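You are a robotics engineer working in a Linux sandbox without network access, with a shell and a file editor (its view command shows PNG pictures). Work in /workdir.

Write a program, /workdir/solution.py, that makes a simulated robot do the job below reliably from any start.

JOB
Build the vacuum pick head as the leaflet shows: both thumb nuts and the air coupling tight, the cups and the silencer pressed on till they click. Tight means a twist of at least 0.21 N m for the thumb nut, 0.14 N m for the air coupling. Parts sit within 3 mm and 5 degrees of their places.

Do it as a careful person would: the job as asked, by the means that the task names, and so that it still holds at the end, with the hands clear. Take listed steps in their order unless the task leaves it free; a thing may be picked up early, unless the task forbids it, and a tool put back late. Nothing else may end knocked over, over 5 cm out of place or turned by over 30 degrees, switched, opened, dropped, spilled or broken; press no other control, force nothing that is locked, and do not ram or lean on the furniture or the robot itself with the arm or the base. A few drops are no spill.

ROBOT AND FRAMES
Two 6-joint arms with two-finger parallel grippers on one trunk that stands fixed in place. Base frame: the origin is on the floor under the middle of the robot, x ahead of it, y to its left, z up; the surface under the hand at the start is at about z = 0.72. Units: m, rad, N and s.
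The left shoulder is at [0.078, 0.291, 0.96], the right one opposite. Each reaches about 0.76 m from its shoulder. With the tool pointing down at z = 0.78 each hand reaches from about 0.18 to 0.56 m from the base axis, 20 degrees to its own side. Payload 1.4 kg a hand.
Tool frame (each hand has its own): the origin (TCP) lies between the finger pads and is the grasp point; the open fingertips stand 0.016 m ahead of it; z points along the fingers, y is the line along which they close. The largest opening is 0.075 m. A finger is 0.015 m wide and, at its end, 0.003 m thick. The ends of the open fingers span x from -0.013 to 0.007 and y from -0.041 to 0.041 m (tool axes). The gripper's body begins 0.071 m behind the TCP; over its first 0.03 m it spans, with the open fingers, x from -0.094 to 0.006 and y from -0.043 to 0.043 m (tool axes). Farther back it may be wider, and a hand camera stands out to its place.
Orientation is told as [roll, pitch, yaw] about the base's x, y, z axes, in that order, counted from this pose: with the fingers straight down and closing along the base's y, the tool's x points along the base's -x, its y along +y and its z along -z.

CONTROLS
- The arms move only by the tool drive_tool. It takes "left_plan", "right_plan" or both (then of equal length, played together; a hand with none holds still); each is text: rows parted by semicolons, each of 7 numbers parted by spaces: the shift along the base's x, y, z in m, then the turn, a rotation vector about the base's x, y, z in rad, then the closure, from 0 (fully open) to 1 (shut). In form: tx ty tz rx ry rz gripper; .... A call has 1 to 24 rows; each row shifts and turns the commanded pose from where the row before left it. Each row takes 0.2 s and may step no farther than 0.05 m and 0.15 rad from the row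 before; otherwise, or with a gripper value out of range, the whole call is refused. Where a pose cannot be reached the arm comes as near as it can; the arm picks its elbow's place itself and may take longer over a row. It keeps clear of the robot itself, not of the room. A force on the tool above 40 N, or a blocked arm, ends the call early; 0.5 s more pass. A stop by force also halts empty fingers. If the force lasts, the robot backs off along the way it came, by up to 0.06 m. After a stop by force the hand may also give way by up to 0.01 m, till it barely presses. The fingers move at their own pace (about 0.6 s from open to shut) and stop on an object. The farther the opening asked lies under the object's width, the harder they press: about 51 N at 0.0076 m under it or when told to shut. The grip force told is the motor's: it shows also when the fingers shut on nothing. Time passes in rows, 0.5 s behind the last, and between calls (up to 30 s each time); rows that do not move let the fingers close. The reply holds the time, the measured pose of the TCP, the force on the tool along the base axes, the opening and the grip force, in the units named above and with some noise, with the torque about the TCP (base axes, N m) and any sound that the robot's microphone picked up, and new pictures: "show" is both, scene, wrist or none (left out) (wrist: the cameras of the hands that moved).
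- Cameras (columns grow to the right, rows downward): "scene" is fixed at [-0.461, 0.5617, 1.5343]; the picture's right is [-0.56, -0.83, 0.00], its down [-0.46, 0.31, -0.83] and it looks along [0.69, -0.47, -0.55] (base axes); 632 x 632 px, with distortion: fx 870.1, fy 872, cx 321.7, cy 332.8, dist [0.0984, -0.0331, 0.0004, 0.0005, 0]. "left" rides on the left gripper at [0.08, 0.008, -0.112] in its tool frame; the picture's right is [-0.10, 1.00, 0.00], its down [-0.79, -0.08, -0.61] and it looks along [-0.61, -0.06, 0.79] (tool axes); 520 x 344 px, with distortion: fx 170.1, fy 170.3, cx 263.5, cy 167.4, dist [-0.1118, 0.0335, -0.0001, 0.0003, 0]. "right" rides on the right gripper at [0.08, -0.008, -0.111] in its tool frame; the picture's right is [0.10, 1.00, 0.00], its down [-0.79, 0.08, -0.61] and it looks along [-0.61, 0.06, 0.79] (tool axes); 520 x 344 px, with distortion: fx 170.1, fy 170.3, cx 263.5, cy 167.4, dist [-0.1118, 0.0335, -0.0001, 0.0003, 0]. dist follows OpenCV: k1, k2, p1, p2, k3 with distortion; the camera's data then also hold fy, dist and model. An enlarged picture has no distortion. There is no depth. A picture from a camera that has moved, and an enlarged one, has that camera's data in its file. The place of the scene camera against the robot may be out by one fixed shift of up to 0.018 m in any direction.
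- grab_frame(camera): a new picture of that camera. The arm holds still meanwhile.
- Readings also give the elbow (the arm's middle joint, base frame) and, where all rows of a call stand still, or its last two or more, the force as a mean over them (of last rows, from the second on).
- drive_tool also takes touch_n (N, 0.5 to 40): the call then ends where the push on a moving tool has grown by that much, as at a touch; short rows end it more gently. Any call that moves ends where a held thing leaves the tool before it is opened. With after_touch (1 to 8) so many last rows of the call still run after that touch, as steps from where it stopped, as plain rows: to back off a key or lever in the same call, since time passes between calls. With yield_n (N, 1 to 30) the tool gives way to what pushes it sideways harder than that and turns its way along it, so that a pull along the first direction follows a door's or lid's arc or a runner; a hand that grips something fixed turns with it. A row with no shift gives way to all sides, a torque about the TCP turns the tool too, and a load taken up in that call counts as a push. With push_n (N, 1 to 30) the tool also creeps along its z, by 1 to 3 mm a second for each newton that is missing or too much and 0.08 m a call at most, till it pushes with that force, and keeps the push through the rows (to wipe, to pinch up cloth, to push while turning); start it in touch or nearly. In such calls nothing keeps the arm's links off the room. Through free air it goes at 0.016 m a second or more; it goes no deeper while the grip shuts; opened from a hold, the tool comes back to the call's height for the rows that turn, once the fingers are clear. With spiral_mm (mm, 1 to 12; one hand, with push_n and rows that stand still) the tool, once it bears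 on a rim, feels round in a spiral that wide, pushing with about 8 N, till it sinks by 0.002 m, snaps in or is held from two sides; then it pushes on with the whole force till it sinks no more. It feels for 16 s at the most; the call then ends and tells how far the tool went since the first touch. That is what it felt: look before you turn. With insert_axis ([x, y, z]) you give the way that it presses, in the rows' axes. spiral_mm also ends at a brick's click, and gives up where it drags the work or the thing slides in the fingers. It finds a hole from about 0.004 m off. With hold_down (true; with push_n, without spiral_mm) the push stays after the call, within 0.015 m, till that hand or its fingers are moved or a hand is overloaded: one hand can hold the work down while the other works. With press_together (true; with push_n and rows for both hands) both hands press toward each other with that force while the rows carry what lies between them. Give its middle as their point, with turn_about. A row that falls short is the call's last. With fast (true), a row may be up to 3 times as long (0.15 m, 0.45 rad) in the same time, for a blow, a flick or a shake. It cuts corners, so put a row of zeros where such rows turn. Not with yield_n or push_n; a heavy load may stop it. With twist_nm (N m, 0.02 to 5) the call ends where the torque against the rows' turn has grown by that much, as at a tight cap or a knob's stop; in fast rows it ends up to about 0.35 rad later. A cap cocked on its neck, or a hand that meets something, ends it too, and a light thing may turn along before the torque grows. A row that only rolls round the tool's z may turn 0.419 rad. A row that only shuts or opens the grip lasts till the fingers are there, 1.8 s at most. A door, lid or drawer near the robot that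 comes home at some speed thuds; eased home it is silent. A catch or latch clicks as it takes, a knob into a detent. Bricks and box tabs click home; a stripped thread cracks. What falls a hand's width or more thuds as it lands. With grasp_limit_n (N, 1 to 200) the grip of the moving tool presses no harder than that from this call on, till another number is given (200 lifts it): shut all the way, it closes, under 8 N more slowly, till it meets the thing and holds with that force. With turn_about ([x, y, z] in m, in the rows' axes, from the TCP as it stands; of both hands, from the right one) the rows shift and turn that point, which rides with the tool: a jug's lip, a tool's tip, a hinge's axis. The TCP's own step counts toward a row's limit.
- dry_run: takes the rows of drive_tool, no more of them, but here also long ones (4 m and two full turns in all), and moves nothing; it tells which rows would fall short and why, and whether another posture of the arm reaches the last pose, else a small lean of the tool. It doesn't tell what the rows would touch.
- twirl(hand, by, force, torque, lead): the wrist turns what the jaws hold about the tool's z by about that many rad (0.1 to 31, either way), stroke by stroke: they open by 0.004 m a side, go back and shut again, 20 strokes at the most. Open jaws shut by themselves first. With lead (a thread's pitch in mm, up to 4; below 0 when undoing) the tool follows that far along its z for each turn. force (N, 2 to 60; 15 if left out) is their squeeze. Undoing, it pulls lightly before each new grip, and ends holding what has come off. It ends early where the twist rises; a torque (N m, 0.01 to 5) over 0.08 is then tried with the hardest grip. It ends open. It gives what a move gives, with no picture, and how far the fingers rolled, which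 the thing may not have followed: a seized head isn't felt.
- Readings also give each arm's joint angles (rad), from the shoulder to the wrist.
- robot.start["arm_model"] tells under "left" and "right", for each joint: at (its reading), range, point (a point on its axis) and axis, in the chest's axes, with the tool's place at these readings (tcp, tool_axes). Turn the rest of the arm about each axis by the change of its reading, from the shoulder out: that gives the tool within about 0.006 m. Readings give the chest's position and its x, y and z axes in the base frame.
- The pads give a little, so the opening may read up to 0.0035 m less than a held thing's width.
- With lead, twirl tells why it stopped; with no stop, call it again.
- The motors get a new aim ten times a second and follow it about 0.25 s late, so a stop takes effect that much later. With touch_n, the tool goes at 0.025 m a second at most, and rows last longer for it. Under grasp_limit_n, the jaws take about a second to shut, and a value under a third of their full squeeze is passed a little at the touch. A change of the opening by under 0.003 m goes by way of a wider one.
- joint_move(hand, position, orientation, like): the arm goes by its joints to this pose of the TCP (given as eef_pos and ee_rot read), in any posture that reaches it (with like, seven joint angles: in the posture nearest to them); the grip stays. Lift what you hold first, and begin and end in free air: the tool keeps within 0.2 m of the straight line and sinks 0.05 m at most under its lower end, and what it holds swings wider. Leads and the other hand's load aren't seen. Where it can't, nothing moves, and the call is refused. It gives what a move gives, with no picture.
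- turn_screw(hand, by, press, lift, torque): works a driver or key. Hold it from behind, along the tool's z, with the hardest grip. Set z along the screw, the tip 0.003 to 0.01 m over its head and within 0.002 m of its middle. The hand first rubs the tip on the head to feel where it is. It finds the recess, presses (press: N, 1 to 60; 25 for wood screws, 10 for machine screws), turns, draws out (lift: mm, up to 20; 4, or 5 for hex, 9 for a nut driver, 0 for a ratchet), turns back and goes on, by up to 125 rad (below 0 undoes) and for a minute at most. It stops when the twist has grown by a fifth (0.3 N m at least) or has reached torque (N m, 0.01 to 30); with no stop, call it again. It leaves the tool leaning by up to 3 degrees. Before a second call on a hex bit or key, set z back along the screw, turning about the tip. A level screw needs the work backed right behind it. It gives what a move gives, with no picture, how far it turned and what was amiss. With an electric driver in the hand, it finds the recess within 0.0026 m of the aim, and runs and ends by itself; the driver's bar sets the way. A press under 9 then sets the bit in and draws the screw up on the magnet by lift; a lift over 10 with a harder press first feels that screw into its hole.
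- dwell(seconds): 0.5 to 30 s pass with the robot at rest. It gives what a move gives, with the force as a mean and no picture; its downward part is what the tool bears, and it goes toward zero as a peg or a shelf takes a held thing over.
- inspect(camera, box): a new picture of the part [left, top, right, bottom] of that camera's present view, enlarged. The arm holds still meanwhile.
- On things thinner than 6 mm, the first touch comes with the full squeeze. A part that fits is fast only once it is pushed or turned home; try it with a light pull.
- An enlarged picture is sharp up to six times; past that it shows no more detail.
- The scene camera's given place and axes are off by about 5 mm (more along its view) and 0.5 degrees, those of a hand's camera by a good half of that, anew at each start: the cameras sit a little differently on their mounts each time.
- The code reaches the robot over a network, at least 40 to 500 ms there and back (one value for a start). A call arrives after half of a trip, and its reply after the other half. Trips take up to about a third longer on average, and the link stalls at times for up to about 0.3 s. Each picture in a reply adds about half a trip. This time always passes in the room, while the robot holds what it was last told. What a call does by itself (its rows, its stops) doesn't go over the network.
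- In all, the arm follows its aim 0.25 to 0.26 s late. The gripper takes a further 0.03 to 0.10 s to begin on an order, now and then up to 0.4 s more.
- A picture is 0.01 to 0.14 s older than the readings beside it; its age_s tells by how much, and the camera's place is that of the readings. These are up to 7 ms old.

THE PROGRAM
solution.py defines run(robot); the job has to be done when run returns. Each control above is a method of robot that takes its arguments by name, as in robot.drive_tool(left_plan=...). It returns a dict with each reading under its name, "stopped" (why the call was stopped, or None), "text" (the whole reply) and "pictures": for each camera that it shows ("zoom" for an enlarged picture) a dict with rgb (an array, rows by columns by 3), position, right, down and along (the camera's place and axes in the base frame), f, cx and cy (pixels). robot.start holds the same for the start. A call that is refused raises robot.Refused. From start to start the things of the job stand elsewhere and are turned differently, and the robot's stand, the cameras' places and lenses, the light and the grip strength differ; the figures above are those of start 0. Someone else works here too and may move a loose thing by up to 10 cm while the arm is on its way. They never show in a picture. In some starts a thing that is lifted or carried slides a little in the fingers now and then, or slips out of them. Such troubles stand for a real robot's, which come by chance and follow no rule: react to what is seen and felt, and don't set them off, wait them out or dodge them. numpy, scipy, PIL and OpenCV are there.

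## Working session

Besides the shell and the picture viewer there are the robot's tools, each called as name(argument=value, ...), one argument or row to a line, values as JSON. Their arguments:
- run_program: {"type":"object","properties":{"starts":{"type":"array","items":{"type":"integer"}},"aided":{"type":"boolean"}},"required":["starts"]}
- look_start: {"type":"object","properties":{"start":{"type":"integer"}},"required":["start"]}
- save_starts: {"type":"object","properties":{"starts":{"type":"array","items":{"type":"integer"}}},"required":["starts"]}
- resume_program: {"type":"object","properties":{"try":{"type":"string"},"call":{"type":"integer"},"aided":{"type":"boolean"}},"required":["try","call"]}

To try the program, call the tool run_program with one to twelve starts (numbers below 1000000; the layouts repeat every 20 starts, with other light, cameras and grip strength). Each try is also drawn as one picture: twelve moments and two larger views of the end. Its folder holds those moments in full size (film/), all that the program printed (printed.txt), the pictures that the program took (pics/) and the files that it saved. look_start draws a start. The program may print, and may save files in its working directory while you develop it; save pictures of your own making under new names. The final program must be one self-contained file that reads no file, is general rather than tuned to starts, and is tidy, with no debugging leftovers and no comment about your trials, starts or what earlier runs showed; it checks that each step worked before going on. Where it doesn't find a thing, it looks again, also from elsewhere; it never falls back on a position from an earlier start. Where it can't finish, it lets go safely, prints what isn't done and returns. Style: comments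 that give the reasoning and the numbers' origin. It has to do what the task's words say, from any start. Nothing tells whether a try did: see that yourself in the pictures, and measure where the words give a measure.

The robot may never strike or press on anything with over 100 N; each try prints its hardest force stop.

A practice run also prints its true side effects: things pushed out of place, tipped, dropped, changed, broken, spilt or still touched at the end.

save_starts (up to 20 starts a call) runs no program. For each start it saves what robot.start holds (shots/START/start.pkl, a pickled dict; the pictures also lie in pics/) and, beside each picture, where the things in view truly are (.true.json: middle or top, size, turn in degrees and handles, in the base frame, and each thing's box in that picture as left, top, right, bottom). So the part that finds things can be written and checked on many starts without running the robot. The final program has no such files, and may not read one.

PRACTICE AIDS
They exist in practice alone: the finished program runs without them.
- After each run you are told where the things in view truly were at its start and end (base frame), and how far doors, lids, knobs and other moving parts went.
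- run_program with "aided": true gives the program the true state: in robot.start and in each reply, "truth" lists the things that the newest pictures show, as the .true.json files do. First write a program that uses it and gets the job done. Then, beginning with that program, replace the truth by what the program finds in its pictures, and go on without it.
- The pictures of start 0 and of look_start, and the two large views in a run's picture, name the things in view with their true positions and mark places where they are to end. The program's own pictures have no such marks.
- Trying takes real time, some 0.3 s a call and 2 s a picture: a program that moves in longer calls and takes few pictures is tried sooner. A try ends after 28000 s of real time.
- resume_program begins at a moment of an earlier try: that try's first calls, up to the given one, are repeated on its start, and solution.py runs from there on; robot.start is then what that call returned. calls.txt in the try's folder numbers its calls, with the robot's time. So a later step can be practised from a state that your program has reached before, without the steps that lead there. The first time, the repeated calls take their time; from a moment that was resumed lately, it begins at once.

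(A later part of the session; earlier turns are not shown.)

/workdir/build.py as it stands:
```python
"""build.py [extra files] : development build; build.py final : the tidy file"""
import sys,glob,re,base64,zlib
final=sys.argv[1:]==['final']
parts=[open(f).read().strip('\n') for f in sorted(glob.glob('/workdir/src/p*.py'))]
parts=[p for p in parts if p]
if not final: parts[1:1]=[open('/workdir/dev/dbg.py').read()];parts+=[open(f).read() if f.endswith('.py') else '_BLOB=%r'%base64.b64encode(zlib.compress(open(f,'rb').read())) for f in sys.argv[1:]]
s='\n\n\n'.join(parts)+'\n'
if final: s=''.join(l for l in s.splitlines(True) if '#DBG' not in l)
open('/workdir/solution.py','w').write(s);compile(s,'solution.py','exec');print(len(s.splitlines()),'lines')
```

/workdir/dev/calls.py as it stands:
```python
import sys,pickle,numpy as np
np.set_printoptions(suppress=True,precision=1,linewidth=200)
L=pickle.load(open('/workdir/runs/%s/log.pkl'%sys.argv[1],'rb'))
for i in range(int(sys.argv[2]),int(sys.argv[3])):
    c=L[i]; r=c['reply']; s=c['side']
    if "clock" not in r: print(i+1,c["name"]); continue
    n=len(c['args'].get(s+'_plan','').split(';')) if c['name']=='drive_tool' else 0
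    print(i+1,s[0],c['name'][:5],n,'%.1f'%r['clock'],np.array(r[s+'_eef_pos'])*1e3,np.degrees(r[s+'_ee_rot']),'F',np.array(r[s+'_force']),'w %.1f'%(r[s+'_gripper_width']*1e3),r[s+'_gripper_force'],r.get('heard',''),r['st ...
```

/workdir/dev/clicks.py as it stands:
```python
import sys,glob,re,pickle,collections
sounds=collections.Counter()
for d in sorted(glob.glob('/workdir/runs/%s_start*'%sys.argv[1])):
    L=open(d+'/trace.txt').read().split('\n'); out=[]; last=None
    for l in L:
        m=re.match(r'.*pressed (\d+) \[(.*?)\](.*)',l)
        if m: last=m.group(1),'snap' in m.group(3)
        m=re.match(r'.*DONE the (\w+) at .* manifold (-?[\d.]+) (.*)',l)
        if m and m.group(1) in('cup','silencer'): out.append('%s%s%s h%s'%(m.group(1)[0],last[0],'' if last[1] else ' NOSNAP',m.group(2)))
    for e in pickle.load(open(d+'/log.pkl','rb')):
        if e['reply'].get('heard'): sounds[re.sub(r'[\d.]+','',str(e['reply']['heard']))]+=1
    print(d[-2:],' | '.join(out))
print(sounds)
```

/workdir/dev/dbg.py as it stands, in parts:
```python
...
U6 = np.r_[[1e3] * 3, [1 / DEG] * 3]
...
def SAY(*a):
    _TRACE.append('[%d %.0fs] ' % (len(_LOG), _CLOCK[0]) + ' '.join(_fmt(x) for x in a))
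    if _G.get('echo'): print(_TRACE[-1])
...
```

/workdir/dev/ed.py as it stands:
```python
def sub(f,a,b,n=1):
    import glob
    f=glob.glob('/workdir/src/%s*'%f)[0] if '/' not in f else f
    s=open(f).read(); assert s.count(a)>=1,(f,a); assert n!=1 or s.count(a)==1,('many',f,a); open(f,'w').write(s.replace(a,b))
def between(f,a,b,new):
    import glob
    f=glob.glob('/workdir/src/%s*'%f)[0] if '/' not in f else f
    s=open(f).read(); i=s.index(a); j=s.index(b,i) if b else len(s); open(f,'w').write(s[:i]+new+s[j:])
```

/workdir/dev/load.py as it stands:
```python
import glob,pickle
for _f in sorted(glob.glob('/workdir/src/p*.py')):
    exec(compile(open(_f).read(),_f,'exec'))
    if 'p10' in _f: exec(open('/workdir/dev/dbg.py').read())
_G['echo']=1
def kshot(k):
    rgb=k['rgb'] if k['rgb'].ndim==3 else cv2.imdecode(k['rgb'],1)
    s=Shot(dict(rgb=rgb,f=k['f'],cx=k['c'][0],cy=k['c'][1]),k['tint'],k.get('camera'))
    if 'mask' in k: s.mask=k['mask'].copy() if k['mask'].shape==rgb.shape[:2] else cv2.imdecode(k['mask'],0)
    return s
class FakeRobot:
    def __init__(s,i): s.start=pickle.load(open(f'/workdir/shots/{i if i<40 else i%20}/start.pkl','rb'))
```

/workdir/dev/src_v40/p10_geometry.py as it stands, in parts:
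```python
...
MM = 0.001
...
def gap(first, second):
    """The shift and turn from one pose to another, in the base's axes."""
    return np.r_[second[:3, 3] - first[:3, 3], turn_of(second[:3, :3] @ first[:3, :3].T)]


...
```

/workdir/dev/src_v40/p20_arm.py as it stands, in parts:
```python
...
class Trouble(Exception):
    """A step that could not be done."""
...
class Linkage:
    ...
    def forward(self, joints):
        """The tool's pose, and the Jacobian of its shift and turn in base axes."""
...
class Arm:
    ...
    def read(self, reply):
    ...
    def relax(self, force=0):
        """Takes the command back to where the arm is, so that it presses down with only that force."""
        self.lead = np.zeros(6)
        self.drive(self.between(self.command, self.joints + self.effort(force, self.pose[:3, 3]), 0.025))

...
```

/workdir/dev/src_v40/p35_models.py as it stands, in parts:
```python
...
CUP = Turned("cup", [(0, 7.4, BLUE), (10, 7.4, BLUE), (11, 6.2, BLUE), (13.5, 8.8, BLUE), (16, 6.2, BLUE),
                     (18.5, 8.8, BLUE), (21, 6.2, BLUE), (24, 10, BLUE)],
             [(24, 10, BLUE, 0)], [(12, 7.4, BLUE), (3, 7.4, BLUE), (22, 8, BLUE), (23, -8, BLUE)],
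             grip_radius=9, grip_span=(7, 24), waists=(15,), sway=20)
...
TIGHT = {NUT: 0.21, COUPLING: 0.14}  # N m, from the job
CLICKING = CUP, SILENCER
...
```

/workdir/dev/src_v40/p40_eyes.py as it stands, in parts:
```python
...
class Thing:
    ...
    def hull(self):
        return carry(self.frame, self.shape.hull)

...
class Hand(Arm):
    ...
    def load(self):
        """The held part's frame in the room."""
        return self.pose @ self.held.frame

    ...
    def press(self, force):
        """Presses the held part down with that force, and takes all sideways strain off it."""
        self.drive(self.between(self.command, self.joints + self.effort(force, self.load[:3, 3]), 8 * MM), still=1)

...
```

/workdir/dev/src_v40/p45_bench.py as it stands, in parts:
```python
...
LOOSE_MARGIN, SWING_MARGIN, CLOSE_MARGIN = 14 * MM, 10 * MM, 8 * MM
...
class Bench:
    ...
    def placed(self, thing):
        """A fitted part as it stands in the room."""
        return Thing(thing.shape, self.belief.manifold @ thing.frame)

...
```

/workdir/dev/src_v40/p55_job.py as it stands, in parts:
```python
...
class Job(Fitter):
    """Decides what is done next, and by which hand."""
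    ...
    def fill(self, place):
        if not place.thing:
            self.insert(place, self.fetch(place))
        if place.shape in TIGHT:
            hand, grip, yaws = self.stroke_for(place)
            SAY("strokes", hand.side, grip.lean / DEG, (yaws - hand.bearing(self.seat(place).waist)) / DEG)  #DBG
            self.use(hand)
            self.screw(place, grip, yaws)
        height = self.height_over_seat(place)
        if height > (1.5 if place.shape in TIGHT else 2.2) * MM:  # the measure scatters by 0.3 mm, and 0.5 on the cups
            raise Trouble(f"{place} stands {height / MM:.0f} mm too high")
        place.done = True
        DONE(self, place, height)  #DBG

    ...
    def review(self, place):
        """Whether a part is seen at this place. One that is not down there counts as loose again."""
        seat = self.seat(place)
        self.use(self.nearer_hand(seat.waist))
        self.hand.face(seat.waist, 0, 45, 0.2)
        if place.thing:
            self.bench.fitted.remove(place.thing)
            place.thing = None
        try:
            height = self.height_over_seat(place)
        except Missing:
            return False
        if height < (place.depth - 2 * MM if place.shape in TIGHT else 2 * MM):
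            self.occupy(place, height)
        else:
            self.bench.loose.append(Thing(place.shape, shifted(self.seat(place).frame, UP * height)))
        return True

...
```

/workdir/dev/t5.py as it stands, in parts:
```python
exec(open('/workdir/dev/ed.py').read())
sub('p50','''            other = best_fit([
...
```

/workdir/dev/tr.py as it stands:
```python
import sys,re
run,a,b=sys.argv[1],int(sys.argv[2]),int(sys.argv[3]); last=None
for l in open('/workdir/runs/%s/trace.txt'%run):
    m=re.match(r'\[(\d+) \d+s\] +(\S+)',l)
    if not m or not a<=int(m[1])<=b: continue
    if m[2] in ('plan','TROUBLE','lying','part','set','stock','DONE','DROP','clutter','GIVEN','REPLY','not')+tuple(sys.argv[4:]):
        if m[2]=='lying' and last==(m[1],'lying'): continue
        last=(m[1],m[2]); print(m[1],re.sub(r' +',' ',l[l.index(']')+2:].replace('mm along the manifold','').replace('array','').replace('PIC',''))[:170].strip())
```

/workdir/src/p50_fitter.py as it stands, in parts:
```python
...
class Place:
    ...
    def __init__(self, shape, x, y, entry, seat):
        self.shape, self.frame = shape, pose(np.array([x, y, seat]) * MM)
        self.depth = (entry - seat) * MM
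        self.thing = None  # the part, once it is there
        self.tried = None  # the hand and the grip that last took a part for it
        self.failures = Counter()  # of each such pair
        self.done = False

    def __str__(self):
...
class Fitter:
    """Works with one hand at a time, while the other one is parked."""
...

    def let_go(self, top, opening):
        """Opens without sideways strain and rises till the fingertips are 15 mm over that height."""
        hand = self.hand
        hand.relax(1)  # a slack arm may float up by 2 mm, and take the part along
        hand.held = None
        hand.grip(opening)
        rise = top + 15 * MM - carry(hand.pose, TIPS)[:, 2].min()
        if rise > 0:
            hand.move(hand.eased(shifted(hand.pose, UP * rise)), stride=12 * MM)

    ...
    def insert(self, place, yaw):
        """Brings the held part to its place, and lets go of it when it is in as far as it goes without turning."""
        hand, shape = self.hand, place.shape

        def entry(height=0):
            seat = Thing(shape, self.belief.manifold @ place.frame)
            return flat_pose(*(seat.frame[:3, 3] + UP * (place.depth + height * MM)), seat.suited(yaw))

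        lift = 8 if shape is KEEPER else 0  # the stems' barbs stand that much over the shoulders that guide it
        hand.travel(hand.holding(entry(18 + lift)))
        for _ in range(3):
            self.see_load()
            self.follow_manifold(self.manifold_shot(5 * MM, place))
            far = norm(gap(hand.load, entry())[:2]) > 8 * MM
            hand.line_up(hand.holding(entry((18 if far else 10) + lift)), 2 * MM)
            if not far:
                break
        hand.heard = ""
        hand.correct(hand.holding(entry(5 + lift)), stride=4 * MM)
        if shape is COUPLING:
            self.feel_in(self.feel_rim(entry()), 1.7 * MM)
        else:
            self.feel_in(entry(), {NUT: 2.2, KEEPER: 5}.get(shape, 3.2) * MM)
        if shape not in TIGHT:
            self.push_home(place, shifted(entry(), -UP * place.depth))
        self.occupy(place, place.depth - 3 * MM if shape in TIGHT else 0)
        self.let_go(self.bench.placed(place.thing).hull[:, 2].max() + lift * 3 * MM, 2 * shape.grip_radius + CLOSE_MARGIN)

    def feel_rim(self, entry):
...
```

```bash
cd /workdir; cat > dev/t6.py <<'EOF'
exec(open('/workdir/dev/ed.py').read())
sub('p50','''        self.failures = Counter()  # of each such pair
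''','''        self.failures = Counter()  # of each such pair
        self.awaits_click = shape in CLICKING
''')
sub('p50','''    def let_go(self, top, opening):
        """Opens without sideways strain and rises till the fingertips are 15 mm over that height."""
        hand = self.hand
        hand.relax(1)  # a slack arm may float up by 2 mm, and take the part along
''','''    def let_go(self, top, opening, force=1):
        """Opens without sideways strain and rises till the fingertips are 15 mm over that height.

        It keeps pressing with that force, as a slack arm may float up by 2 mm, and 1.3 mm undo a click.
        """
        hand = self.hand
        hand.relax(force)
''')
sub('p50','''        self.let_go(self.bench.placed(place.thing).hull[:, 2].max() + lift * 3 * MM, 2 * shape.grip_radius + CLOSE_MARGIN)
''','''        top = self.bench.placed(place.thing).hull[:, 2].max() + lift * 3 * MM
        self.let_go(top, 2 * shape.grip_radius + CLOSE_MARGIN, 3.5 if shape in CLICKING else 1)
        # A part snaps as it takes, and pops if it comes loose again.
        place.awaits_click = shape in CLICKING and hand.heard.rfind("snap") <= hand.heard.rfind("pop")
''')
sub('p55','''        if place.shape in TIGHT:
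            hand, grip, yaws''','''        if place.awaits_click:
            raise Trouble(f"{place} has not clicked")
        if place.shape in TIGHT:
            hand, grip, yaws''')
sub('p55','''One that is not down there counts as loose again."""''','''One that is not fast there counts as loose again."""''')
sub('p55','''        if height < (place.depth - 2 * MM if place.shape in TIGHT else 2 * MM):''','''        if height < (place.depth - 2 * MM if place.shape in TIGHT else 2 * MM) and not place.awaits_click:''')
EOF
python3 dev/t6.py; cat > dev/e27.py <<'EOF'
import random
_let_go = Fitter.let_go
def _popping(self, top, opening, force=1):
    R = _G.setdefault('R', random.Random(int(self.origin[0, 3] * 1e6)))
    hand = self.hand
    if force > 2 and R.random() < (.25 if hand.held.shape is CUP else .7) and _G.get('pops', 0) < 4:
        _G['pops'] = _G.get('pops', 0) + 1
        for f in (0, -2, -4, -7, -10, -14):
            hand.press(f)
            if 'pop' in hand.heard: break
        SAY('PROVOKED', hand.held.shape.name, f, hand.heard); force = 0
    return _let_go(self, top, opening, force)
Fitter.let_go = _popping
EOF
python3 build.py dev/e27.py
```

```text
2436 lines
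```

run_program(
  starts=[92,80,81,82],
)

```text
start 92: the program ran to its end; ended at 2432 s after 1383 calls; force stops 0; side effects: none; picture: runs/045_start92/film.png
truly, at the start (base frame, m): vacuum manifold middle [0.58, 0.037, 0.749], turned -101.0 degrees; brass stem middle [0.399, 0.354, 0.759], turned -100.0 degrees; brass stem middle [0.378, 0.319, 0.759], turned -40.0 degrees; brass stem middle [0.448, 0.345, 0.759], turned -100.0 degrees; brass stem middle [0.439, 0.295, 0.759], turned -100.0 degrees; brass stem middle [0.497, 0.336, 0.759], turned -100.0 degrees; brass stem middle [0.488, 0.286, 0.759], turned -100.0 degrees; keeper plate middle [0.42, -0.003, 0.74], turned -82.0 degrees; suction cup middle [0.401, -0.214, 0.744], turned -68.0 degrees; suction cup middle [0.373, -0.243, 0.744], turned -120.0 degrees; suction cup middle [0.441, -0.224, 0.744], turned -120.0 degrees; suction cup middle [0.416, -0.268, 0.744], turned -120.0 degrees; suction cup middle [0.484, -0.249, 0.744], turned -120.0 degrees; suction cup middle [0.459, -0.293, 0.744], turned -120.0 degrees; thumb nut middle [0.528, -0.274, 0.739], turned -120.0 degrees; thumb nut middle [0.503, -0.318, 0.739], turned -120.0 degrees
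truly, at the end (base frame, m): vacuum manifold middle [0.559, 0.037, 0.749], turned -109.0 degrees; brass stem middle [0.568, -0.016, 0.761], turned -149.0 degrees; brass stem middle [0.558, -0.047, 0.761], turned -86.0 degrees; brass stem middle [0.589, 0.044, 0.761], turned -141.0 degrees; brass stem middle [0.578, 0.014, 0.761], turned -136.0 degrees; brass stem middle [0.609, 0.105, 0.761], turned -131.0 degrees; brass stem middle [0.599, 0.074, 0.761], turned -130.0 degrees; keeper plate middle [0.584, 0.029, 0.762], turned -109.0 degrees; suction cup middle [0.609, 0.105, 0.792], turned -30.0 degrees; suction cup middle [0.599, 0.074, 0.792], turned -72.0 degrees; suction cup middle [0.578, 0.014, 0.792], turned -100.0 degrees; suction cup middle [0.589, 0.044, 0.792], turned -93.0 degrees; suction cup middle [0.558, -0.047, 0.792], turned 179.0 degrees; suction cup middle [0.568, -0.016, 0.792], turned -92.0 degrees; thumb nut middle [0.543, -0.091, 0.773], turned -137.0 degrees; thumb nut middle [0.624, 0.148, 0.773], turned -92.0 degrees
Not yet: the nut at -126 mm along the manifold is not between the fingers.
Not yet: the cup at +80 mm along the manifold has not clicked.
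Not yet: the cup at +80 mm along the manifold has not clicked.
Not yet: the silencer at +32 mm along the manifold has not clicked.
Not yet: the silencer at +32 mm along the manifold has not clicked.
The pick head is built.

start 80: the program ran to its end; ended at 1409 s after 832 calls; force stops 0; side effects: none; picture: runs/045_start80/film.png
truly, at the start (base frame, m): vacuum manifold middle [0.42, -0.013, 0.749], turned -92.0 degrees; brass stem middle [0.325, 0.308, 0.759], turned -103.0 degrees; brass stem middle [0.314, 0.259, 0.759], turned -103.0 degrees; brass stem middle [0.392, 0.293, 0.759], turned 161.0 degrees; brass stem middle [0.362, 0.248, 0.759], turned -103.0 degrees; brass stem middle [0.433, 0.273, 0.759], turned 150.0 degrees; brass stem middle [0.411, 0.236, 0.759], turned -103.0 degrees; keeper plate middle [0.294, -0.051, 0.74], turned -95.0 degrees; suction cup middle [0.377, -0.239, 0.744], turned -90.0 degrees; suction cup middle [0.377, -0.289, 0.744], turned -90.0 degrees; suction cup middle [0.427, -0.239, 0.744], turned -90.0 degrees; suction cup middle [0.427, -0.289, 0.744], turned -90.0 degrees; suction cup middle [0.477, -0.239, 0.744], turned -90.0 degrees; suction cup middle [0.47, -0.28, 0.744], turned -123.0 degrees; thumb nut middle [0.527, -0.239, 0.739], turned -90.0 degrees; thumb nut middle [0.527, -0.289, 0.739], turned -90.0 degrees
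truly, at the end (base frame, m): vacuum manifold middle [0.419, -0.013, 0.749], turned -92.0 degrees; brass stem middle [0.443, -0.062, 0.761], turned -149.0 degrees; brass stem middle [0.444, -0.03, 0.761], turned -37.0 degrees; brass stem middle [0.445, 0.002, 0.761], turned 123.0 degrees; brass stem middle [0.442, -0.093, 0.761], turned -140.0 degrees; brass stem middle [0.448, 0.066, 0.761], turned 123.0 degrees; brass stem middle [0.447, 0.034, 0.761], turned -88.0 degrees; keeper plate middle [0.445, -0.014, 0.762], turned -92.0 degrees; suction cup middle [0.447, 0.034, 0.792], turned -40.0 degrees; suction cup middle [0.448, 0.066, 0.792], turned -48.0 degrees; suction cup middle [0.444, -0.03, 0.792], turned -145.0 degrees; suction cup middle [0.445, 0.002, 0.792], turned -153.0 degrees; suction cup middle [0.443, -0.062, 0.792], turned -16.0 degrees; suction cup middle [0.442, -0.093, 0.792], turned -27.0 degrees; thumb nut middle [0.441, -0.14, 0.773], turned -111.0 degrees; thumb nut middle [0.45, 0.112, 0.773], turned -80.0 degrees
The pick head is built.

start 81: the program ran to its end; ended at 2208 s after 1346 calls; force stops 1, the hardest at 40 N; side effects: none; picture: runs/045_start81/film.png
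truly, at the start (base frame, m): vacuum manifold middle [0.562, -0.06, 0.749], turned -79.0 degrees; brass stem middle [0.381, 0.243, 0.759], turned -106.0 degrees; brass stem middle [0.368, 0.194, 0.759], turned -106.0 degrees; brass stem middle [0.43, 0.229, 0.759], turned -106.0 degrees; brass stem middle [0.428, 0.192, 0.759], turned -140.0 degrees; brass stem middle [0.478, 0.215, 0.759], turned -106.0 degrees; brass stem middle [0.464, 0.167, 0.759], turned -106.0 degrees; keeper plate middle [0.411, -0.079, 0.74], turned -105.0 degrees; suction cup middle [0.437, -0.312, 0.744], turned -77.0 degrees; suction cup middle [0.448, -0.361, 0.744], turned -77.0 degrees; suction cup middle [0.485, -0.301, 0.744], turned -77.0 degrees; suction cup middle [0.496, -0.35, 0.744], turned -77.0 degrees; suction cup middle [0.534, -0.29, 0.744], turned -77.0 degrees; suction cup middle [0.545, -0.338, 0.744], turned -77.0 degrees; thumb nut middle [0.583, -0.279, 0.739], turned -77.0 degrees; thumb nut middle [0.594, -0.327, 0.739], turned -77.0 degrees
truly, at the end (base frame, m): vacuum manifold middle [0.527, -0.062, 0.749], turned -69.0 degrees; brass stem middle [0.557, -0.068, 0.761], turned -132.0 degrees; brass stem middle [0.579, -0.127, 0.761], turned -145.0 degrees; brass stem middle [0.545, -0.038, 0.761], turned -130.0 degrees; brass stem middle [0.568, -0.097, 0.761], turned -172.0 degrees; brass stem middle [0.522, 0.022, 0.761], turned -126.0 degrees; brass stem middle [0.533, -0.008, 0.761], turned -121.0 degrees; keeper plate middle [0.551, -0.054, 0.762], turned -69.0 degrees; suction cup middle [0.579, -0.127, 0.792], turned 172.0 degrees; suction cup middle [0.522, 0.022, 0.792], turned -33.0 degrees; suction cup middle [0.568, -0.097, 0.792], turned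 100.0 degrees; suction cup middle [0.533, -0.008, 0.792], turned 0.0 degrees; suction cup middle [0.545, -0.038, 0.792], turned -100.0 degrees; suction cup middle [0.557, -0.068, 0.792], turned -47.0 degrees; thumb nut middle [0.506, 0.065, 0.773], turned -51.0 degrees; thumb nut middle [0.596, -0.17, 0.773], turned -83.0 degrees
Not yet: the nut has slipped out of the right hand.
Not yet: the cup at -80 mm along the manifold has not clicked.
Not yet: the cup at -48 mm along the manifold has not clicked.
Not yet: the right hand was stopped: stopped in row 1 (right hand): the force on the tool passed its limit at 40 N (the readings are from after the stop); the commanded pose is now the measured one.
The pick head is built.

start 82: the program ran to its end; ended at 2173 s after 1218 calls; force stops 0; side effects: none; picture: runs/045_start82/film.png
truly, at the start (base frame, m): vacuum manifold middle [0.422, 0.02, 0.749], turned -107.0 degrees; brass stem middle [0.317, 0.26, 0.759], turned -89.0 degrees; brass stem middle [0.318, 0.21, 0.759], turned -89.0 degrees; brass stem middle [0.367, 0.261, 0.759], turned -89.0 degrees; brass stem middle [0.385, 0.218, 0.759], turned -169.0 degrees; brass stem middle [0.417, 0.262, 0.759], turned -89.0 degrees; brass stem middle [0.418, 0.212, 0.759], turned -89.0 degrees; keeper plate middle [0.243, 0.059, 0.74], turned -89.0 degrees; suction cup middle [0.254, -0.202, 0.744], turned -121.0 degrees; suction cup middle [0.229, -0.245, 0.744], turned -121.0 degrees; suction cup middle [0.297, -0.228, 0.744], turned -121.0 degrees; suction cup middle [0.271, -0.271, 0.744], turned -121.0 degrees; suction cup middle [0.34, -0.254, 0.744], turned -121.0 degrees; suction cup middle [0.3, -0.302, 0.744], turned -153.0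 degrees; thumb nut middle [0.383, -0.279, 0.739], turned -121.0 degrees; thumb nut middle [0.357, -0.322, 0.739], turned -121.0 degrees
truly, at the end (base frame, m): vacuum manifold middle [0.422, 0.02, 0.749], turned -107.0 degrees; brass stem middle [0.433, -0.033, 0.761], turned -122.0 degrees; brass stem middle [0.442, -0.003, 0.761], turned -109.0 degrees; brass stem middle [0.423, -0.064, 0.761], turned -127.0 degrees; brass stem middle [0.452, 0.028, 0.761], turned 168.0 degrees; brass stem middle [0.461, 0.059, 0.761], turned -74.0 degrees; brass stem middle [0.471, 0.089, 0.761], turned -103.0 degrees; keeper plate middle [0.447, 0.012, 0.762], turned -107.0 degrees; suction cup middle [0.461, 0.058, 0.792], turned -157.0 degrees; suction cup middle [0.433, -0.033, 0.792], turned -121.0 degrees; suction cup middle [0.423, -0.064, 0.792], turned -7.0 degrees; suction cup middle [0.442, -0.003, 0.792], turned -110.0 degrees; suction cup middle [0.471, 0.089, 0.792], turned -86.0 degrees; suction cup middle [0.452, 0.028, 0.792], turned 151.0 degrees; thumb nut middle [0.409, -0.108, 0.773], turned -133.0 degrees; thumb nut middle [0.485, 0.133, 0.773], turned -105.0 degrees
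Not yet: the cup at -48 mm along the manifold has not clicked.
Not yet: the cup at -16 mm along the manifold has not clicked.
Not yet: the silencer at +32 mm along the manifold has not clicked.
The pick head is built.
```

```bash
cd /workdir; python3 dev/clicks.py 045; grep -h "PROVOKED" runs/045_start*/trace.txt; echo; grep -B16 -A12 "TROUBLE the nut" runs/045_start92/trace.txt | cut -c1-200; echo; grep -B14 -A14 "TROUBLE the right hand" runs/045_start81/trace.txt | cut -c1-220
```

```text
80 c4 h0.45 | c4 h0.14 | c4 h-0.38 | c4 h-0.03 | c4 h0.19 | c4 h0.62 | s4 h0.48
81 c4 h0.01 | c4 h0.08 | c4 h0.01 | c4 h0.17 | c4 h0.00 | c4 h0.05 | s4 h0.11
82 c4 h-0.16 | c4 h0.19 | c4 h0.41 | c4 h0.50 | c4 h0.13 | c4 h0.59 | s4 h0.02
92 c4 h-0.03 | c4 h0.05 | c4 h0.02 | c4 h0.07 | c4 h0.01 | c4 h-0.06 | s4 h0.26
Counter({'snap': 38, 'pop': 10, 'thud': 1})
[721 1271s] PROVOKED cup -4 snappop
[846 1448s] PROVOKED cup -10 snappop
[632 1102s] PROVOKED cup -7 snappop
[764 1338s] PROVOKED cup -7 snappop
[1089 1898s] PROVOKED silencer -7 snappop
[884 1582s] PROVOKED cup -7 snappop
[1019 1800s] PROVOKED cup -7 snappop
[1294 2311s] PROVOKED silencer -4 snappop
[1336 2363s] PROVOKED silencer -4 snappop

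[459 791s] stroke 2.18 [-0.7 -0.6 -1.  -0.1  0.2  0.1] []
[462 802s]    end False 0.08 0.00 [ 1.1  1.5 -1.8  0.1 -0.2  0.9] []
[464 809s] stroke 1.69 [ 0.51   0.579 -0.782  0.066 -0.046 -0.342] []
[467 821s]    end False 0.11 0.00 [ 0.7 -0.2 -2.1 -0.2 -0.3  0.2] []
[469 828s] stroke 1.20 [ 0.314  0.364 -0.417 -0.131  0.081  0.002] []
[472 838s]    end False 0.12 0.00 [-0.2 -1.  -2.4 -0.3 -0.1  0.5] []
[479 850s] stroke 0.72 [-0.3  0.3 -2.3  0.1  0.1  0. ] []
[482 867s]    end False 0.00 0.00 [ 2.5  2.5 -3.6  0.5 -0.6  0.2] []
[489 878s] stroke 0.23 [ 1.6 -0.   1.1  0.2 -0.3  0.3] []
[492 896s] REPLY left stopped in row 17 (left hand): the torque grew by the amount asked; the commanded pose is now the measured one stopped in row 17 (left hand): the torque grew by the amount asked;
[492 896s]    end True -0.04 9.24 [ 3.8  1.2 -0.3  0.2 -0.5  0. ] []
[493 897s] tighten 0.07 [ -0.8  11.   -9.4  24.7 -12.6 -23.2] []
[494 898s] tighten 0.11 [ -0.3  10.3  -9.4  25.3 -12.4 -23.2] []
[495 899s] tighten 0.34 [ -0.8  17.  -25.6  37.8 -11.7 -31.3] []
[495 899s] tight False False 141.07
[502 911s] stroke -0.25 [-3.9 -3.2 -2.5 -0.2  0.8 -0.2] []
[503 913s] TROUBLE the nut at -126 mm along the manifold is not between the fingers
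[510 922s] man 734/0.94 0.03 [ 1.5 -1.9  1.6  0.3 -0.2 -1.4] 
[513 927s] man 289/0.86 0.00 [-0.7 -0.4 -2.1 -0.1  0.2  0.3] 
[513 927s] seat 103/0.99 nut [-0.175 -0.056 -0.186  0.252  0.014  0.   ] 
[513 927s] strokes left 40.00 [ 60. -60.]
[516 931s] man 329/0.89 0.00 [ 0.302  0.514 -0.708  0.168 -0.052  0.109] 
[516 931s] seat 97/0.93 nut [-0.057 -0.057 -0.289 -0.236 -0.198  0.001] 
[525 947s] stroke -0.29 [ 0.7  0.1  1.  -0.1 -0.  -0.1] []
[526 948s]    end True 0.02 120.00 [ 1.4 -1.   1.7 -0.2 -0.3  0.3] []
[527 950s] tighten 0.21 [ -1.2   1.4   4.7  -7.9 -10.3 -30.8] []
[528 951s] tighten 0.48 [ -1.   -0.8  12.  -15.4 -14.6 -38.6] []
[528 951s] tight True False 4.76
[534 958s] stroke -0.71 [ 1.7 -0.1  2.8  0.1 -0.2  0.3] []

[949 1602s] DONE the cup at -48 mm along the manifold 0.08 []
[949 1602s] plan the cup at -16 mm along the manifold right 2.02 [ 0.534 -0.294  0.747] [0. 0. 1.] 0.71 lean 24.00 14.00 15.00 roll 0.00
[952 1608s] part 147/0.91 cup [-2.   0.2 -0.7 -0.8  0.1  0. ] 
[952 1608s]    upended 0.26
[959 1614s] grip [-0.757  0.173 -0.128]
[964 1618s] load 102/0.94 cup [ 0.8  0.6 -0.3  1.6  0.9 -0. ] 
[967 1623s] load 104/0.95 cup [ 0.12   0.033 -0.057  0.213  0.137 -0.   ] 
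[968 1623s] man 511/0.93 0.00 [ 1.4 -1.4 -0.3 -0.2 -0.3 -0.3] 
[974 1628s] load 101/0.93 cup [ 0.325  0.022 -0.195  0.154 -0.032 -0.001] 
[975 1628s] man 525/0.91 0.00 [-1.7 -0.6 -0.  -0.1 -0.   0.2] 
[982 1635s] in 0 (0.0 0.0 0.0|0.0) (-0.6 0.4 0.9|0.0) (1.3 1.4 -1.1|-0.0) (-0.5 0.0 -6.0|0.2)
[983 1636s] REPLY right None heard: snap
[984 1638s] pressed 4 [-0.5  0.5 -2.4  1.4 -2.6  0.2] snap
[986 1640s] REPLY right stopped in row 1 (right hand): the force on the tool passed its limit at 40 N (the readings are from after the stop); the commanded pose is now the measured one stopped in row 1 (right hand): the 
[986 1640s] TROUBLE the right hand was stopped: stopped in row 1 (right hand): the force on the tool passed its limit at 40 N (the readings are from after the stop); the commanded pose is now the measured one
[993 1646s] man 979/0.97 0.03 [-1.1  0.   0.8  0.1  0.  -0. ] 
[996 1650s] man 548/0.86 0.00 [-1.2 -0.5 -0.4 -0.1 -0.1 -0.1] 
[996 1650s] seat 166/0.99 cup [ 0.137  0.08  -0.078 -0.34   0.043  0.   ] 
[996 1650s] plan the cup at -16 mm along the manifold right 2.75 [ 0.548 -0.042  0.795] [0. 0. 1.] 68.13 lean 32.00 14.00 15.00 roll 0.00
[999 1655s] part 159/0.89 cup [ 0.667  0.069 -0.517 -0.164  0.28  -0.   ] 
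[999 1655s]    upended 0.27
[1002 1658s] grip [-0.417 -0.41  -0.008]
[1004 1660s] REPLY right None heard: pop
[1007 1662s] load 118/0.96 cup [ 0.307 -0.159  0.026 -0.426  0.064 -0.   ] 
[1010 1666s] load 120/0.98 cup [ 0.123 -0.008 -0.073 -0.062 -0.071  0.   ] 
[1011 1666s] man 657/0.97 0.00 [-0.11  -0.377 -0.436 -0.127 -0.04   0.12 ] 
[1015 1670s] in 0 (0.0 0.0 0.0|0.0) (0.3 -0.1 2.4|0.1) (-0.5 1.1 -3.4|0.1)
[1017 1673s] REPLY right None heard: snap
[1017 1673s] pressed 4 [-0.9  0.5 -1.3  0.1 -0.1  0.1] snap
```

```bash
cd /workdir; python3 dev/calls.py 045_start81 966 990 | cut -c1-170; python3 - <<'EOF'
import pickle,numpy as np
np.set_printoptions(suppress=True,precision=3,linewidth=200)
L=pickle.load(open('/workdir/runs/045_start81/log.pkl','rb'))
for i in range(976,988):
    c=L[i]; print(i+1,np.array(c['reply'].get('right_joint angles',[0]*7))[[0,1,3,4,5,6]],'cmd before',c['cmd'])
EOF
grep -B12 -A3 "TROUBLE the nut has" runs/045_start81/trace.txt | cut -c1-170; python3 dev/tr.py 045_start92 100 470 | grep -i "pull\|strokes\|plan the nut" | cut -c1-170
```

```text
967 inspect
968 inspect
969 r drive 2 1624.3 [532.8 -37.  829.6] [ -1.8 -28.1  18.6] F [-11.   -7.1  -1. ] w 17.9 58.0  
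970 r drive 1 1625.1 [535.8 -37.3 834. ] [ -2.4 -28.   18.5] F [-11.5  -6.    0.6] w 17.9 57.9  
971 r drive 1 1625.9 [538.  -35.4 835.2] [ -2.4 -28.   18.6] F [ 1.9  1.7 -0.6] w 17.9 57.4  
972 r drive 1 1626.7 [537.4 -33.2 835.7] [ -2.5 -27.9  18.9] F [-4.1 -2.5 -0.6] w 17.9 57.8  
973 r dwell 0 1627.8 [537.9 -32.8 835.8] [ -2.4 -28.   18.9] F [-2.4 -2.4  0.3] w 17.9 58.2  
974 inspect
975 inspect
976 r drive 1 1629.0 [537.5 -30.9 829.7] [ -2.4 -27.8  19. ] F [-1.5 -1.9  0.4] w 17.9 58.0  
977 r drive 2 1630.0 [538.2 -30.2 824.1] [ -2.4 -27.8  19. ] F [2.4 1.1 1.1] w 17.9 57.8  
978 r drive 1 1630.8 [539.3 -29.8 823.3] [ -2.4 -28.1  18.9] F [-0.1  0.8  0.5] w 17.9 58.1  
979 r drive 1 1631.6 [539.3 -29.9 823.3] [ -2.4 -28.1  18.9] F [0.8 0.  0.2] w 17.9 57.8  
980 r drive 1 1632.3 [537.9 -31.  819.9] [ -2.4 -27.8  18.9] F [ 1.1 -0.3  1. ] w 17.9 57.7  
981 r drive 3 1633.5 [539.8 -30.3 817.9] [ -2.3 -28.2  18.8] F [5.4 3.9 2.1] w 17.9 57.9  
982 r drive 4 1634.9 [538.5 -32.4 813. ] [ -2.4 -28.1  19. ] F [2.6 1.4 0.9] w 17.9 57.9  
983 r drive 2 1635.9 [538.4 -30.5 811. ] [ -2.6 -27.8  19.2] F [7.  3.4 2.9] w 17.9 58.1 snap 
984 r drive 7 1637.9 [537.6 -32.3 808.6] [ -1.7 -30.8  18.7] F [2.8 1.9 7.7] w 17.9 57.4  
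985 r drive 1 1638.7 [538.4 -33.4 809.1] [ -0.9 -34.4  18.1] F [1.5 1.3 9. ] w 18.0 58.4  
986 r drive 2 1639.7 [528.7 -39.4 788.8] [ -1.7 -31.1  18.4] F [-0.1 -0.2  1.5] w 25.4 0.2  stopped in row 1 (right hand): the force on the tool passed its limit at 40 N 
987 r drive 1 1640.4 [528.6 -39.4 788.5] [ -1.7 -31.   18.4] F [-0.2 -0.4  1. ] w 25.4 0.1  
988 r drive 2 1641.6 [528.7 -40.6 788.6] [ -1.7 -31.   18.4] F [0.5 0.4 1.2] w 33.0 0.1  
989 r drive 4 1643.1 [526.  -41.5 827.1] [ -2.  -30.2  18.7] F [ 3.9  1.7 -2.1] w 33.0 0.0  
990 r drive 6 1644.9 [478.4 -76.1 959.4] [ -1.7 -19.9  26.5] F [9.2 6.2 3.1] w 75.0 0.1  
977 [0.541 0.942 1.098 0.632 1.71  0.187] cmd before [0.546 1.004 0.89  0.78  1.714 0.188]
978 [0.541 0.944 1.1   0.625 1.71  0.187] cmd before [0.546 1.011 0.9   0.763 1.713 0.188]
979 [0.541 0.944 1.1   0.625 1.71  0.187] cmd before [0.545 1.012 0.908 0.753 1.713 0.189]
980 [0.539 0.944 1.112 0.616 1.71  0.187] cmd before [0.545 1.012 0.912 0.751 1.713 0.188]
981 [0.539 0.948 1.115 0.602 1.71  0.187] cmd before [0.544 1.011 0.915 0.75  1.712 0.188]
982 [0.536 0.946 1.138 0.583 1.707 0.182] cmd before [0.543 1.019 0.927 0.729 1.712 0.187]
983 [0.541 0.96  1.121 0.593 1.71  0.183] cmd before [0.541 1.015 0.952 0.727 1.71  0.186]
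984 [0.538 0.906 1.248 0.466 1.709 0.183] cmd before [0.541 1.028 0.937 0.71  1.711 0.186]
985 [0.536 0.857 1.363 0.337 1.71  0.183] cmd before [0.541 0.985 1.139 0.623 1.706 0.184]
986 [0.536 0.888 1.367 0.36  1.71  0.185] cmd before [0.538 0.927 1.266 0.492 1.704 0.184]
987 [0.536 0.888 1.367 0.36  1.71  0.185] cmd before [0.535 0.888 1.368 0.358 1.71  0.185]
988 [0.534 0.888 1.367 0.361 1.71  0.185] cmd before [0.535 0.888 1.368 0.358 1.71  0.185]
[310 392s] man 204/1.00 0.00 [ 0.85  -0.087  0.452 -0.108 -0.192 -0.048] 
[314 395s] load 311/0.95 keeper [ 0.049 -0.031 -0.035  0.026  0.02  -0.014] 
[315 395s] man 188/1.00 0.00 [-0.352  0.804 -0.302  0.015 -0.005 -0.011] 
[320 400s] in 0 (0.0 0.0 0.0|0.0) (1.3 0.4 2.2|0.3) (0.1 -0.1 -7.2|0.1)
[322 403s] pressed 4 [ 0.6  1.  -1.6  0.2  0.1  0.2] 
[327 408s] man 319/1.00 0.00 [-0.316 -0.072 -0.071  0.02   0.055  0.018] 
[327 408s] seat 193/1.00 keeper [ 0.264  0.665 -0.748 -0.505  0.364  0.008] 
[327 408s] DONE the keeper at +0 mm along the manifold -0.75 []
[327 408s] plan the nut at -126 mm along the manifold right 2.25 [ 0.588 -0.284  0.741] [0. 0. 1.] 1.73 lean 24.00 14.00 9.50 roll 0.00
[331 419s] part 99/0.95 nut [-5.   0.9  0.1 -0.2  0.1 -0. ] 
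[331 419s]    upended 0.46
[334 422s] grip [ 0.349 -0.622 -0.57 ]
[336 425s] TROUBLE the nut has slipped out of the right hand
[337 426s] REPLY right stopped in row 1 (right hand): the held thing left the tool; the commanded pose is now the measured one stopped in row 1 (right hand): the held thi
[343 432s] man 661/0.93 0.03 [ 0.5  0.8  1.5  0.1  0.1 -0.1] 
[348 444s] man 294/0.86 0.00 [-4.2  0.  -0.   0.   0.1  0.2] 
335 plan the nut at -126 right 10.98 [ 0.512 -0.316 0.741] [0. 0. 1.] -2.04 lean 0.00 14.00 9.50 roll 0.00
357 plan the nut at -126 left 1.84 [0.359 0.001 0.729] [0. 0. 1.] -45.64 lean 24.00 14.00 9.50 roll 0.00
```

```bash
cd /workdir; cat > dev/n44.py <<'EOF'
exec(open('/workdir/dev/load.py').read())
import sys
run=sys.argv[1]; L=pickle.load(open('/workdir/runs/%s/log.pkl'%run,'rb'))
J=Job(FakeRobot(int(run.split('start')[1]))); H={h.side:h for h in J.hands}
for i in range(int(sys.argv[2]),int(sys.argv[3])):
    c=L[i]; s=c['side']
    if c['name']!='drive_tool': continue
    nxt=next(d for d in L[i+1:] if d['side']==s); lk=H[s].linkage
    a,b=lk.forward(nxt['q'])[0],lk.forward(nxt['cmd'])[0]
    print(i+1,s[0],len(c['args'][s+'_plan'].split(';')),(a[:3,3]*1e3).round(0),(gap(a,b)*U6).round(1),'elbow %.2f %.2f'%(nxt['q'][2],nxt['cmd'][2]),'dt %.1f'%(c['reply']['clock']-[d for d in L[:i] if 'clock' in d['reply']][-1]['reply']['clock']))
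EOF
python3 dev/n44.py 045_start81 935 990; grep "^\[9[3-7]" runs/045_start81/trace.txt | grep REPLY; sed -n 950,968p runs/045_start81/calls.txt | cut -c1-260
```

```text
936 r 1 [531.  -6. 827.] [11.5 10.7 16.3  0.2  0.5  0.2] elbow 1.21 1.03 dt 1.1
937 r 2 [531.  -5. 822.] [11.8 10.1 16.4  0.2  0.6  0.2] elbow 1.21 1.03 dt 1.0
938 r 1 [531.  -5. 819.] [11.5 10.4 16.1  0.2  0.6  0.2] elbow 1.22 1.04 dt 0.8
939 r 4 [532.  -5. 815.] [11.3  9.6 12.9  0.2  0.8  0. ] elbow 1.22 1.05 dt 1.4
940 r 4 [531.  -5. 814.] [ 7.5  6.3  7.6 -0.8  1.5  0.1] elbow 1.23 1.07 dt 1.3
941 r 7 [530.  -8. 807.] [-13.5  -7.5 -15.5  -4.3   6.1  -0.3] elbow 1.34 1.24 dt 2.0
942 r 2 [529.  -6. 806.] [-10.4  -9.6 -16.8  -4.7   5.7  -0.7] elbow 1.45 1.36 dt 1.0
943 r 10 [531.  -6. 808.] [13.3  8.9 13.8 -0.4  0.1 -0.5] elbow 1.23 1.06 dt 2.6
944 r 8 [530.  -7. 806.] [-13.8  -9.1 -20.5  -4.7   6.1  -0.5] elbow 1.33 1.24 dt 2.2
945 r 1 [530.  -7. 806.] [-13.5  -9.2 -20.3  -5.    5.9  -0.7] elbow 1.43 1.35 dt 0.8
946 r 2 [525. -14. 791.] [-7.9 -2.5 -5.1 -2.8  4.3 -0.1] elbow 1.44 1.35 dt 1.2
947 r 5 [511. -25. 816.] [13.3 12.6 25.8  0.6 -0.5  0.2] elbow 1.51 1.37 dt 1.7
950 r 15 [ 519. -298.  773.] [ 9.9  8.8 18.6 -0.2  0.4 -0.3] elbow 1.77 1.68 dt 4.9
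953 r 1 [ 522. -294.  776.] [11.9 10.3 20.4 -0.3  0.  -0.1] elbow 1.73 1.64 dt 1.1
954 r 1 [ 523. -291.  779.] [12.3 11.5 20.5 -0.4  0.1  0.2] elbow 1.72 1.63 dt 0.9
955 r 1 [ 523. -288.  779.] [14.  10.1 22.6 -0.4 -0.1  0.1] elbow 1.72 1.62 dt 0.8
956 r 1 [ 525. -288.  782.] [13.5 10.1 21.2 -0.4 -0.1  0.2] elbow 1.71 1.61 dt 0.7
957 r 2 [ 527. -287.  767.] [13.9  9.8 19.2 -0.4 -0.3  0.2] elbow 1.71 1.62 dt 1.0
958 r 2 [ 530. -288.  761.] [11.5 10.3 18.  -0.4  0.2 -0.1] elbow 1.71 1.62 dt 1.0
959 r 1 [ 528. -289.  760.] [12.2 10.9 18.6 -0.4 -0.2 -0.2] elbow 1.71 1.63 dt 0.8
960 r 2 [ 529. -288.  760.] [11.5  9.8 18.4 -0.4  0.  -0.2] elbow 1.71 1.63 dt 1.2
961 r 4 [ 527. -287.  781.] [13.3  9.7 23.7 -0.3 -0.3  0. ] elbow 1.70 1.60 dt 1.4
962 r 2 [ 514. -295.  802.] [12.6  7.3 23.8  0.2 -0.1  0.1] elbow 1.75 1.65 dt 1.0
965 r 12 [527. -41. 819.] [13.1  9.2 18.  -0.3 -0.   0.1] elbow 1.25 1.07 dt 3.3
969 r 2 [532. -37. 830.] [13.6  9.9 19.9 -0.7  0.  -0.1] elbow 1.18 0.96 dt 1.5
970 r 1 [536. -38. 834.] [12.6 11.8 18.7 -0.3  0.   0.3] elbow 1.14 0.92 dt 0.8
971 r 1 [538. -36. 835.] [11.5 11.8 18.8 -0.3  0.   0.3] elbow 1.11 0.89 dt 0.8
972 r 1 [537. -33. 836.] [12.4 11.  19.  -0.1  0.   0.2] elbow 1.10 0.88 dt 0.8
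976 r 1 [537. -31. 830.] [12.3 10.5 17.4 -0.2 -0.1  0.1] elbow 1.10 0.89 dt 1.2
977 r 2 [538. -30. 824.] [12.3 10.1 17.5 -0.2 -0.1  0.1] elbow 1.10 0.90 dt 1.0
978 r 1 [539. -30. 823.] [11.5  9.5 15.7 -0.2  0.2  0.1] elbow 1.10 0.91 dt 0.8
979 r 1 [539. -30. 823.] [11.2  9.  14.9 -0.3  0.3  0.1] elbow 1.11 0.91 dt 0.8
980 r 1 [538. -31. 820.] [12.2  9.5 17.5 -0.2  0.1  0.1] elbow 1.11 0.92 dt 0.7
981 r 3 [540. -31. 818.] [11.1  8.8 12.8 -0.4  0.4  0.2] elbow 1.12 0.93 dt 1.2
982 r 4 [538. -33. 813.] [ 8.   7.3 12.2 -0.7  1.2 -0. ] elbow 1.14 0.95 dt 1.4
983 r 2 [538. -31. 811.] [13.6  8.2 13.2  0.   0.1 -0.1] elbow 1.12 0.94 dt 1.0
984 r 7 [537. -33. 809.] [-13.5  -5.6 -18.2  -3.6   6.3   0.2] elbow 1.25 1.14 dt 2.0
985 r 1 [538. -34. 809.] [-13.9  -5.8 -19.   -3.5   6.5   0.2] elbow 1.36 1.27 dt 0.8
986 r 2 [528. -40. 789.] [0. 0. 0. 0. 0. 0.] elbow 1.37 1.37 dt 1.0
987 r 1 [528. -40. 789.] [ 0.1 -0.   0.3  0.  -0.1 -0. ] elbow 1.37 1.37 dt 0.7
988 r 2 [528. -41. 789.] [ 0.   1.2  0.2  0.  -0.1 -0. ] elbow 1.37 1.37 dt 1.2
989 r 4 [526. -42. 827.] [ 1.9  1.9  6.6  0.5 -0.7 -0. ] elbow 1.31 1.31 dt 1.5
990 r 6 [478. -76. 960.] [ 0.8  0.1  5.1  0.3 -0.3  0.2] elbow 1.01 0.99 dt 1.8
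[941 1591s] REPLY right None heard: snap
950 1606.5 s drive_tool
951 1607.6 s dwell
952 1607.6 s inspect
953 1608.7 s drive_tool
954 1609.6 s drive_tool
955 1610.4 s drive_tool
956 1611.1 s drive_tool
957 1612.1 s drive_tool
958 1613.1 s drive_tool
959 1613.9 s drive_tool
960 1615.1 s drive_tool
961 1616.5 s drive_tool
962 1617.5 s drive_tool
963 1618.5 s dwell
964 1618.6 s inspect
965 1621.8 s drive_tool
966 1622.8 s dwell
967 1622.9 s inspect
968 1623.0 s inspect
```

```bash
cd /workdir; python3 dev/n44.py 045_start81 325 350; python3 dev/n44.py 045_start81 350 935 | awk 'NR%22==0'; python3 - <<'EOF'
import pickle
L=pickle.load(open('/workdir/runs/045_start81/log.pkl','rb'))
for i in range(333,339): print(i+1,L[i]['args'],L[i]['reply']['stopped'],L[i]['reply']['right_eef_pos'],L[i]['reply']['right_gripper_width'])
EOF
```

```text
328 l 24 [219. 392. 950.] [-2.7  2.8 -1.7 -0.2  0.3 -0.1] elbow 2.07 2.08 dt 7.1
329 r 14 [ 583. -282.  786.] [-2.1  3.7 -3.1  0.2  0.2  0.1] elbow 1.35 1.36 dt 3.4
332 r 2 [ 575. -277.  773.] [-1.3  4.2 -0.7  0.3 -0.   0.4] elbow 1.40 1.41 dt 1.3
333 r 1 [ 576. -275.  767.] [-2.   2.7 -5.2  0.2  0.4  0.3] elbow 1.41 1.41 dt 0.9
334 r 2 [ 575. -275.  758.] [-1.4  2.4 -3.7  0.3  0.2  0.4] elbow 1.41 1.42 dt 1.0
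335 r 2 [ 575. -275.  758.] [-1.5  2.2 -3.7  0.3  0.3  0.1] elbow 1.41 1.42 dt 1.2
336 r 4 [ 572. -274.  775.] [ 1.4  1.8  5.1  0.2 -0.5  0.3] elbow 1.40 1.40 dt 1.4
337 r 1 [ 573. -276.  775.] [0. 0. 0. 0. 0. 0.] elbow 1.39 1.39 dt 1.0
338 r 2 [ 573. -276.  775.] [-0.   0.2  0.1  0.  -0.   0. ] elbow 1.39 1.39 dt 1.2
339 r 4 [ 570. -276.  814.] [ 2.9 -0.1  6.1 -0.  -0.5 -0.1] elbow 1.36 1.34 dt 1.4
340 r 10 [478. -76. 964.] [ 2.3 -0.7 -0.4 -0.5  0.1 -0.2] elbow 1.01 0.98 dt 2.6
344 r 14 [ 217. -407.  947.] [-0.2  2.4  2.9  0.5  0.1 -0.1] elbow 2.13 2.12 dt 5.2
345 l 16 [507.  63. 854.] [-6.2 -0.2 -3.3  0.2  0.6 -1. ] elbow 1.40 1.42 dt 4.1
349 l 15 [412. 445. 951.] [-0.9  1.2 -4.1 -0.4  0.6 -0.3] elbow 1.42 1.42 dt 3.9
409 r 2 [ 566. -276.  761.] [ 0.  -0.  -2.6 -0.   0.2 -0.1] elbow 1.68 1.68 dt 1.0
442 l 2 [508.  68. 808.] [-2.6  3.9 -2.6  0.4  0.1 -0.2] elbow 0.98 1.01 dt 1.2
466 l 22 [506.  66. 797.] [-3.5  0.8 -1.8 -0.2  0.3 -0.2] elbow 0.83 0.87 dt 5.5
488 l 21 [510.  71. 789.] [-3.3  3.6 -0.8  0.2  0.4 -0.6] elbow 0.82 0.85 dt 5.8
510 l 22 [506.  65. 789.] [-3.3  2.5 -3.7  0.2  0.4 -0. ] elbow 0.83 0.87 dt 5.3
532 l 2 [507.  72. 785.] [-3.9  2.6 -4.4  0.4  1.  -1.8] elbow 1.04 1.04 dt 0.9
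556 r 14 [ 591. -330.  789.] [ 0.7  2.8 -5.5  0.2  0.2  0.1] elbow 1.28 1.28 dt 3.5
587 r 1 [ 592. -176.  793.] [ 1.7 -1.4  1.1  0.2 -0.5 -0. ] elbow 0.75 0.75 dt 0.9
609 r 24 [ 593. -176.  795.] [ 0.8 -1.4 -3.  -0.2  0.4  0.2] elbow 0.79 0.75 dt 5.7
631 r 24 [ 595. -176.  791.] [-0.6 -1.9 -2.1  0.   0.3  0.3] elbow 0.77 0.75 dt 5.5
653 r 2 [ 590. -170.  792.] [-1.8 -1.9 -3.4 -0.4  0.2 -1.5] elbow 1.37 1.39 dt 0.9
675 r 2 [ 588. -164.  793.] [-0.7 -1.4 -3.1 -0.1 -0.2 -2. ] elbow 1.37 1.37 dt 1.0
701 r 2 [ 430. -313.  765.] [-1.3 -2.2 -1.5 -0.1  0.3 -0.9] elbow 2.21 2.20 dt 1.0
728 r 7 [478. -75. 962.] [ 0.9 -1.   2.7  0.6 -0.1 -0.7] elbow 1.00 1.00 dt 2.1
787 r 2 [ 441. -361.  783.] [-2.4  0.1 -2.4  0.4  0.  -0.2] elbow 2.28 2.29 dt 1.4
818 r 2 [ 479. -300.  760.] [11.9 10.5 18.2 -0.3 -0.2  0.2] elbow 1.97 1.90 dt 1.0
848 r 2 [532.  -4. 827.] [12.5  9.1 20.5  0.2 -0.2  0.1] elbow 1.83 1.73 dt 1.0
903 l 9 [556.  30. 837.] [-0.5  1.2 -4.9  0.2  0.6 -0.2] elbow 0.66 0.65 dt 4.8
334 {'right_plan': '-0.000104 -0.000118 -0.003838 0.000123 0.001130 0.000583 0.440000;-0.000137 -0.000120 -0.003838 0.000124 0.001129 0.000583 0.440000'} None [0.5755, -0.275, 0.7579] 0.0415
335 {'right_plan': '0.000000 0.000000 0.000000 0.000000 0.000000 0.000000 1.000000;0.000000 0.000000 0.000000 0.000000 0.000000 0.000000 1.000000', 'grasp_limit_n': 200} None [0.5756, -0.2748, 0.7579] 0.0263
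336 {'right_plan': '0.000140 0.000146 0.006303 -0.000298 -0.000514 0.001035 1.000000;0.000048 0.000140 0.006310 -0.000298 -0.000514 0.001035 1.000000;-0.000046 0.000134 0.006315 -0.000298 -0.000514 0.001035 1.000000;-0.000139 0.000128 0.006319 -0.000299 -0.000515 0.001035 1.000000'} None [0.5727, -0.2739, 0.7743] 0.0
337 {'right_plan': '-0.001378 -0.001832 -0.005133 -0.003890 0.009154 -0.004376 1.000000'} stopped in row 1 (right hand): the held thing left the tool; the commanded pose is now the measured one [0.5734, -0.2759, 0.7746] 0.0
338 {'right_plan': '0.000000 0.000000 0.000000 0.000000 0.000000 0.000000 0.893333;0.000000 0.000000 0.000000 0.000000 0.000000 0.000000 0.893333'} None [0.5734, -0.2761, 0.7745] 0.0078
339 {'right_plan': '-0.000053 0.000182 0.011217 0.000124 0.000020 0.000031 0.893333;-0.000040 -0.000053 0.011217 0.000106 0.000021 0.000031 0.893333;-0.000038 -0.000052 0.011217 0.000107 0.000007 0.000031 0.893333;-0.000036 -0.000052 0.011217 0.000107 -0.000007 0.000031 0.893333'} None [0.5703, -0.2758, 0.8134] 0.0078
```

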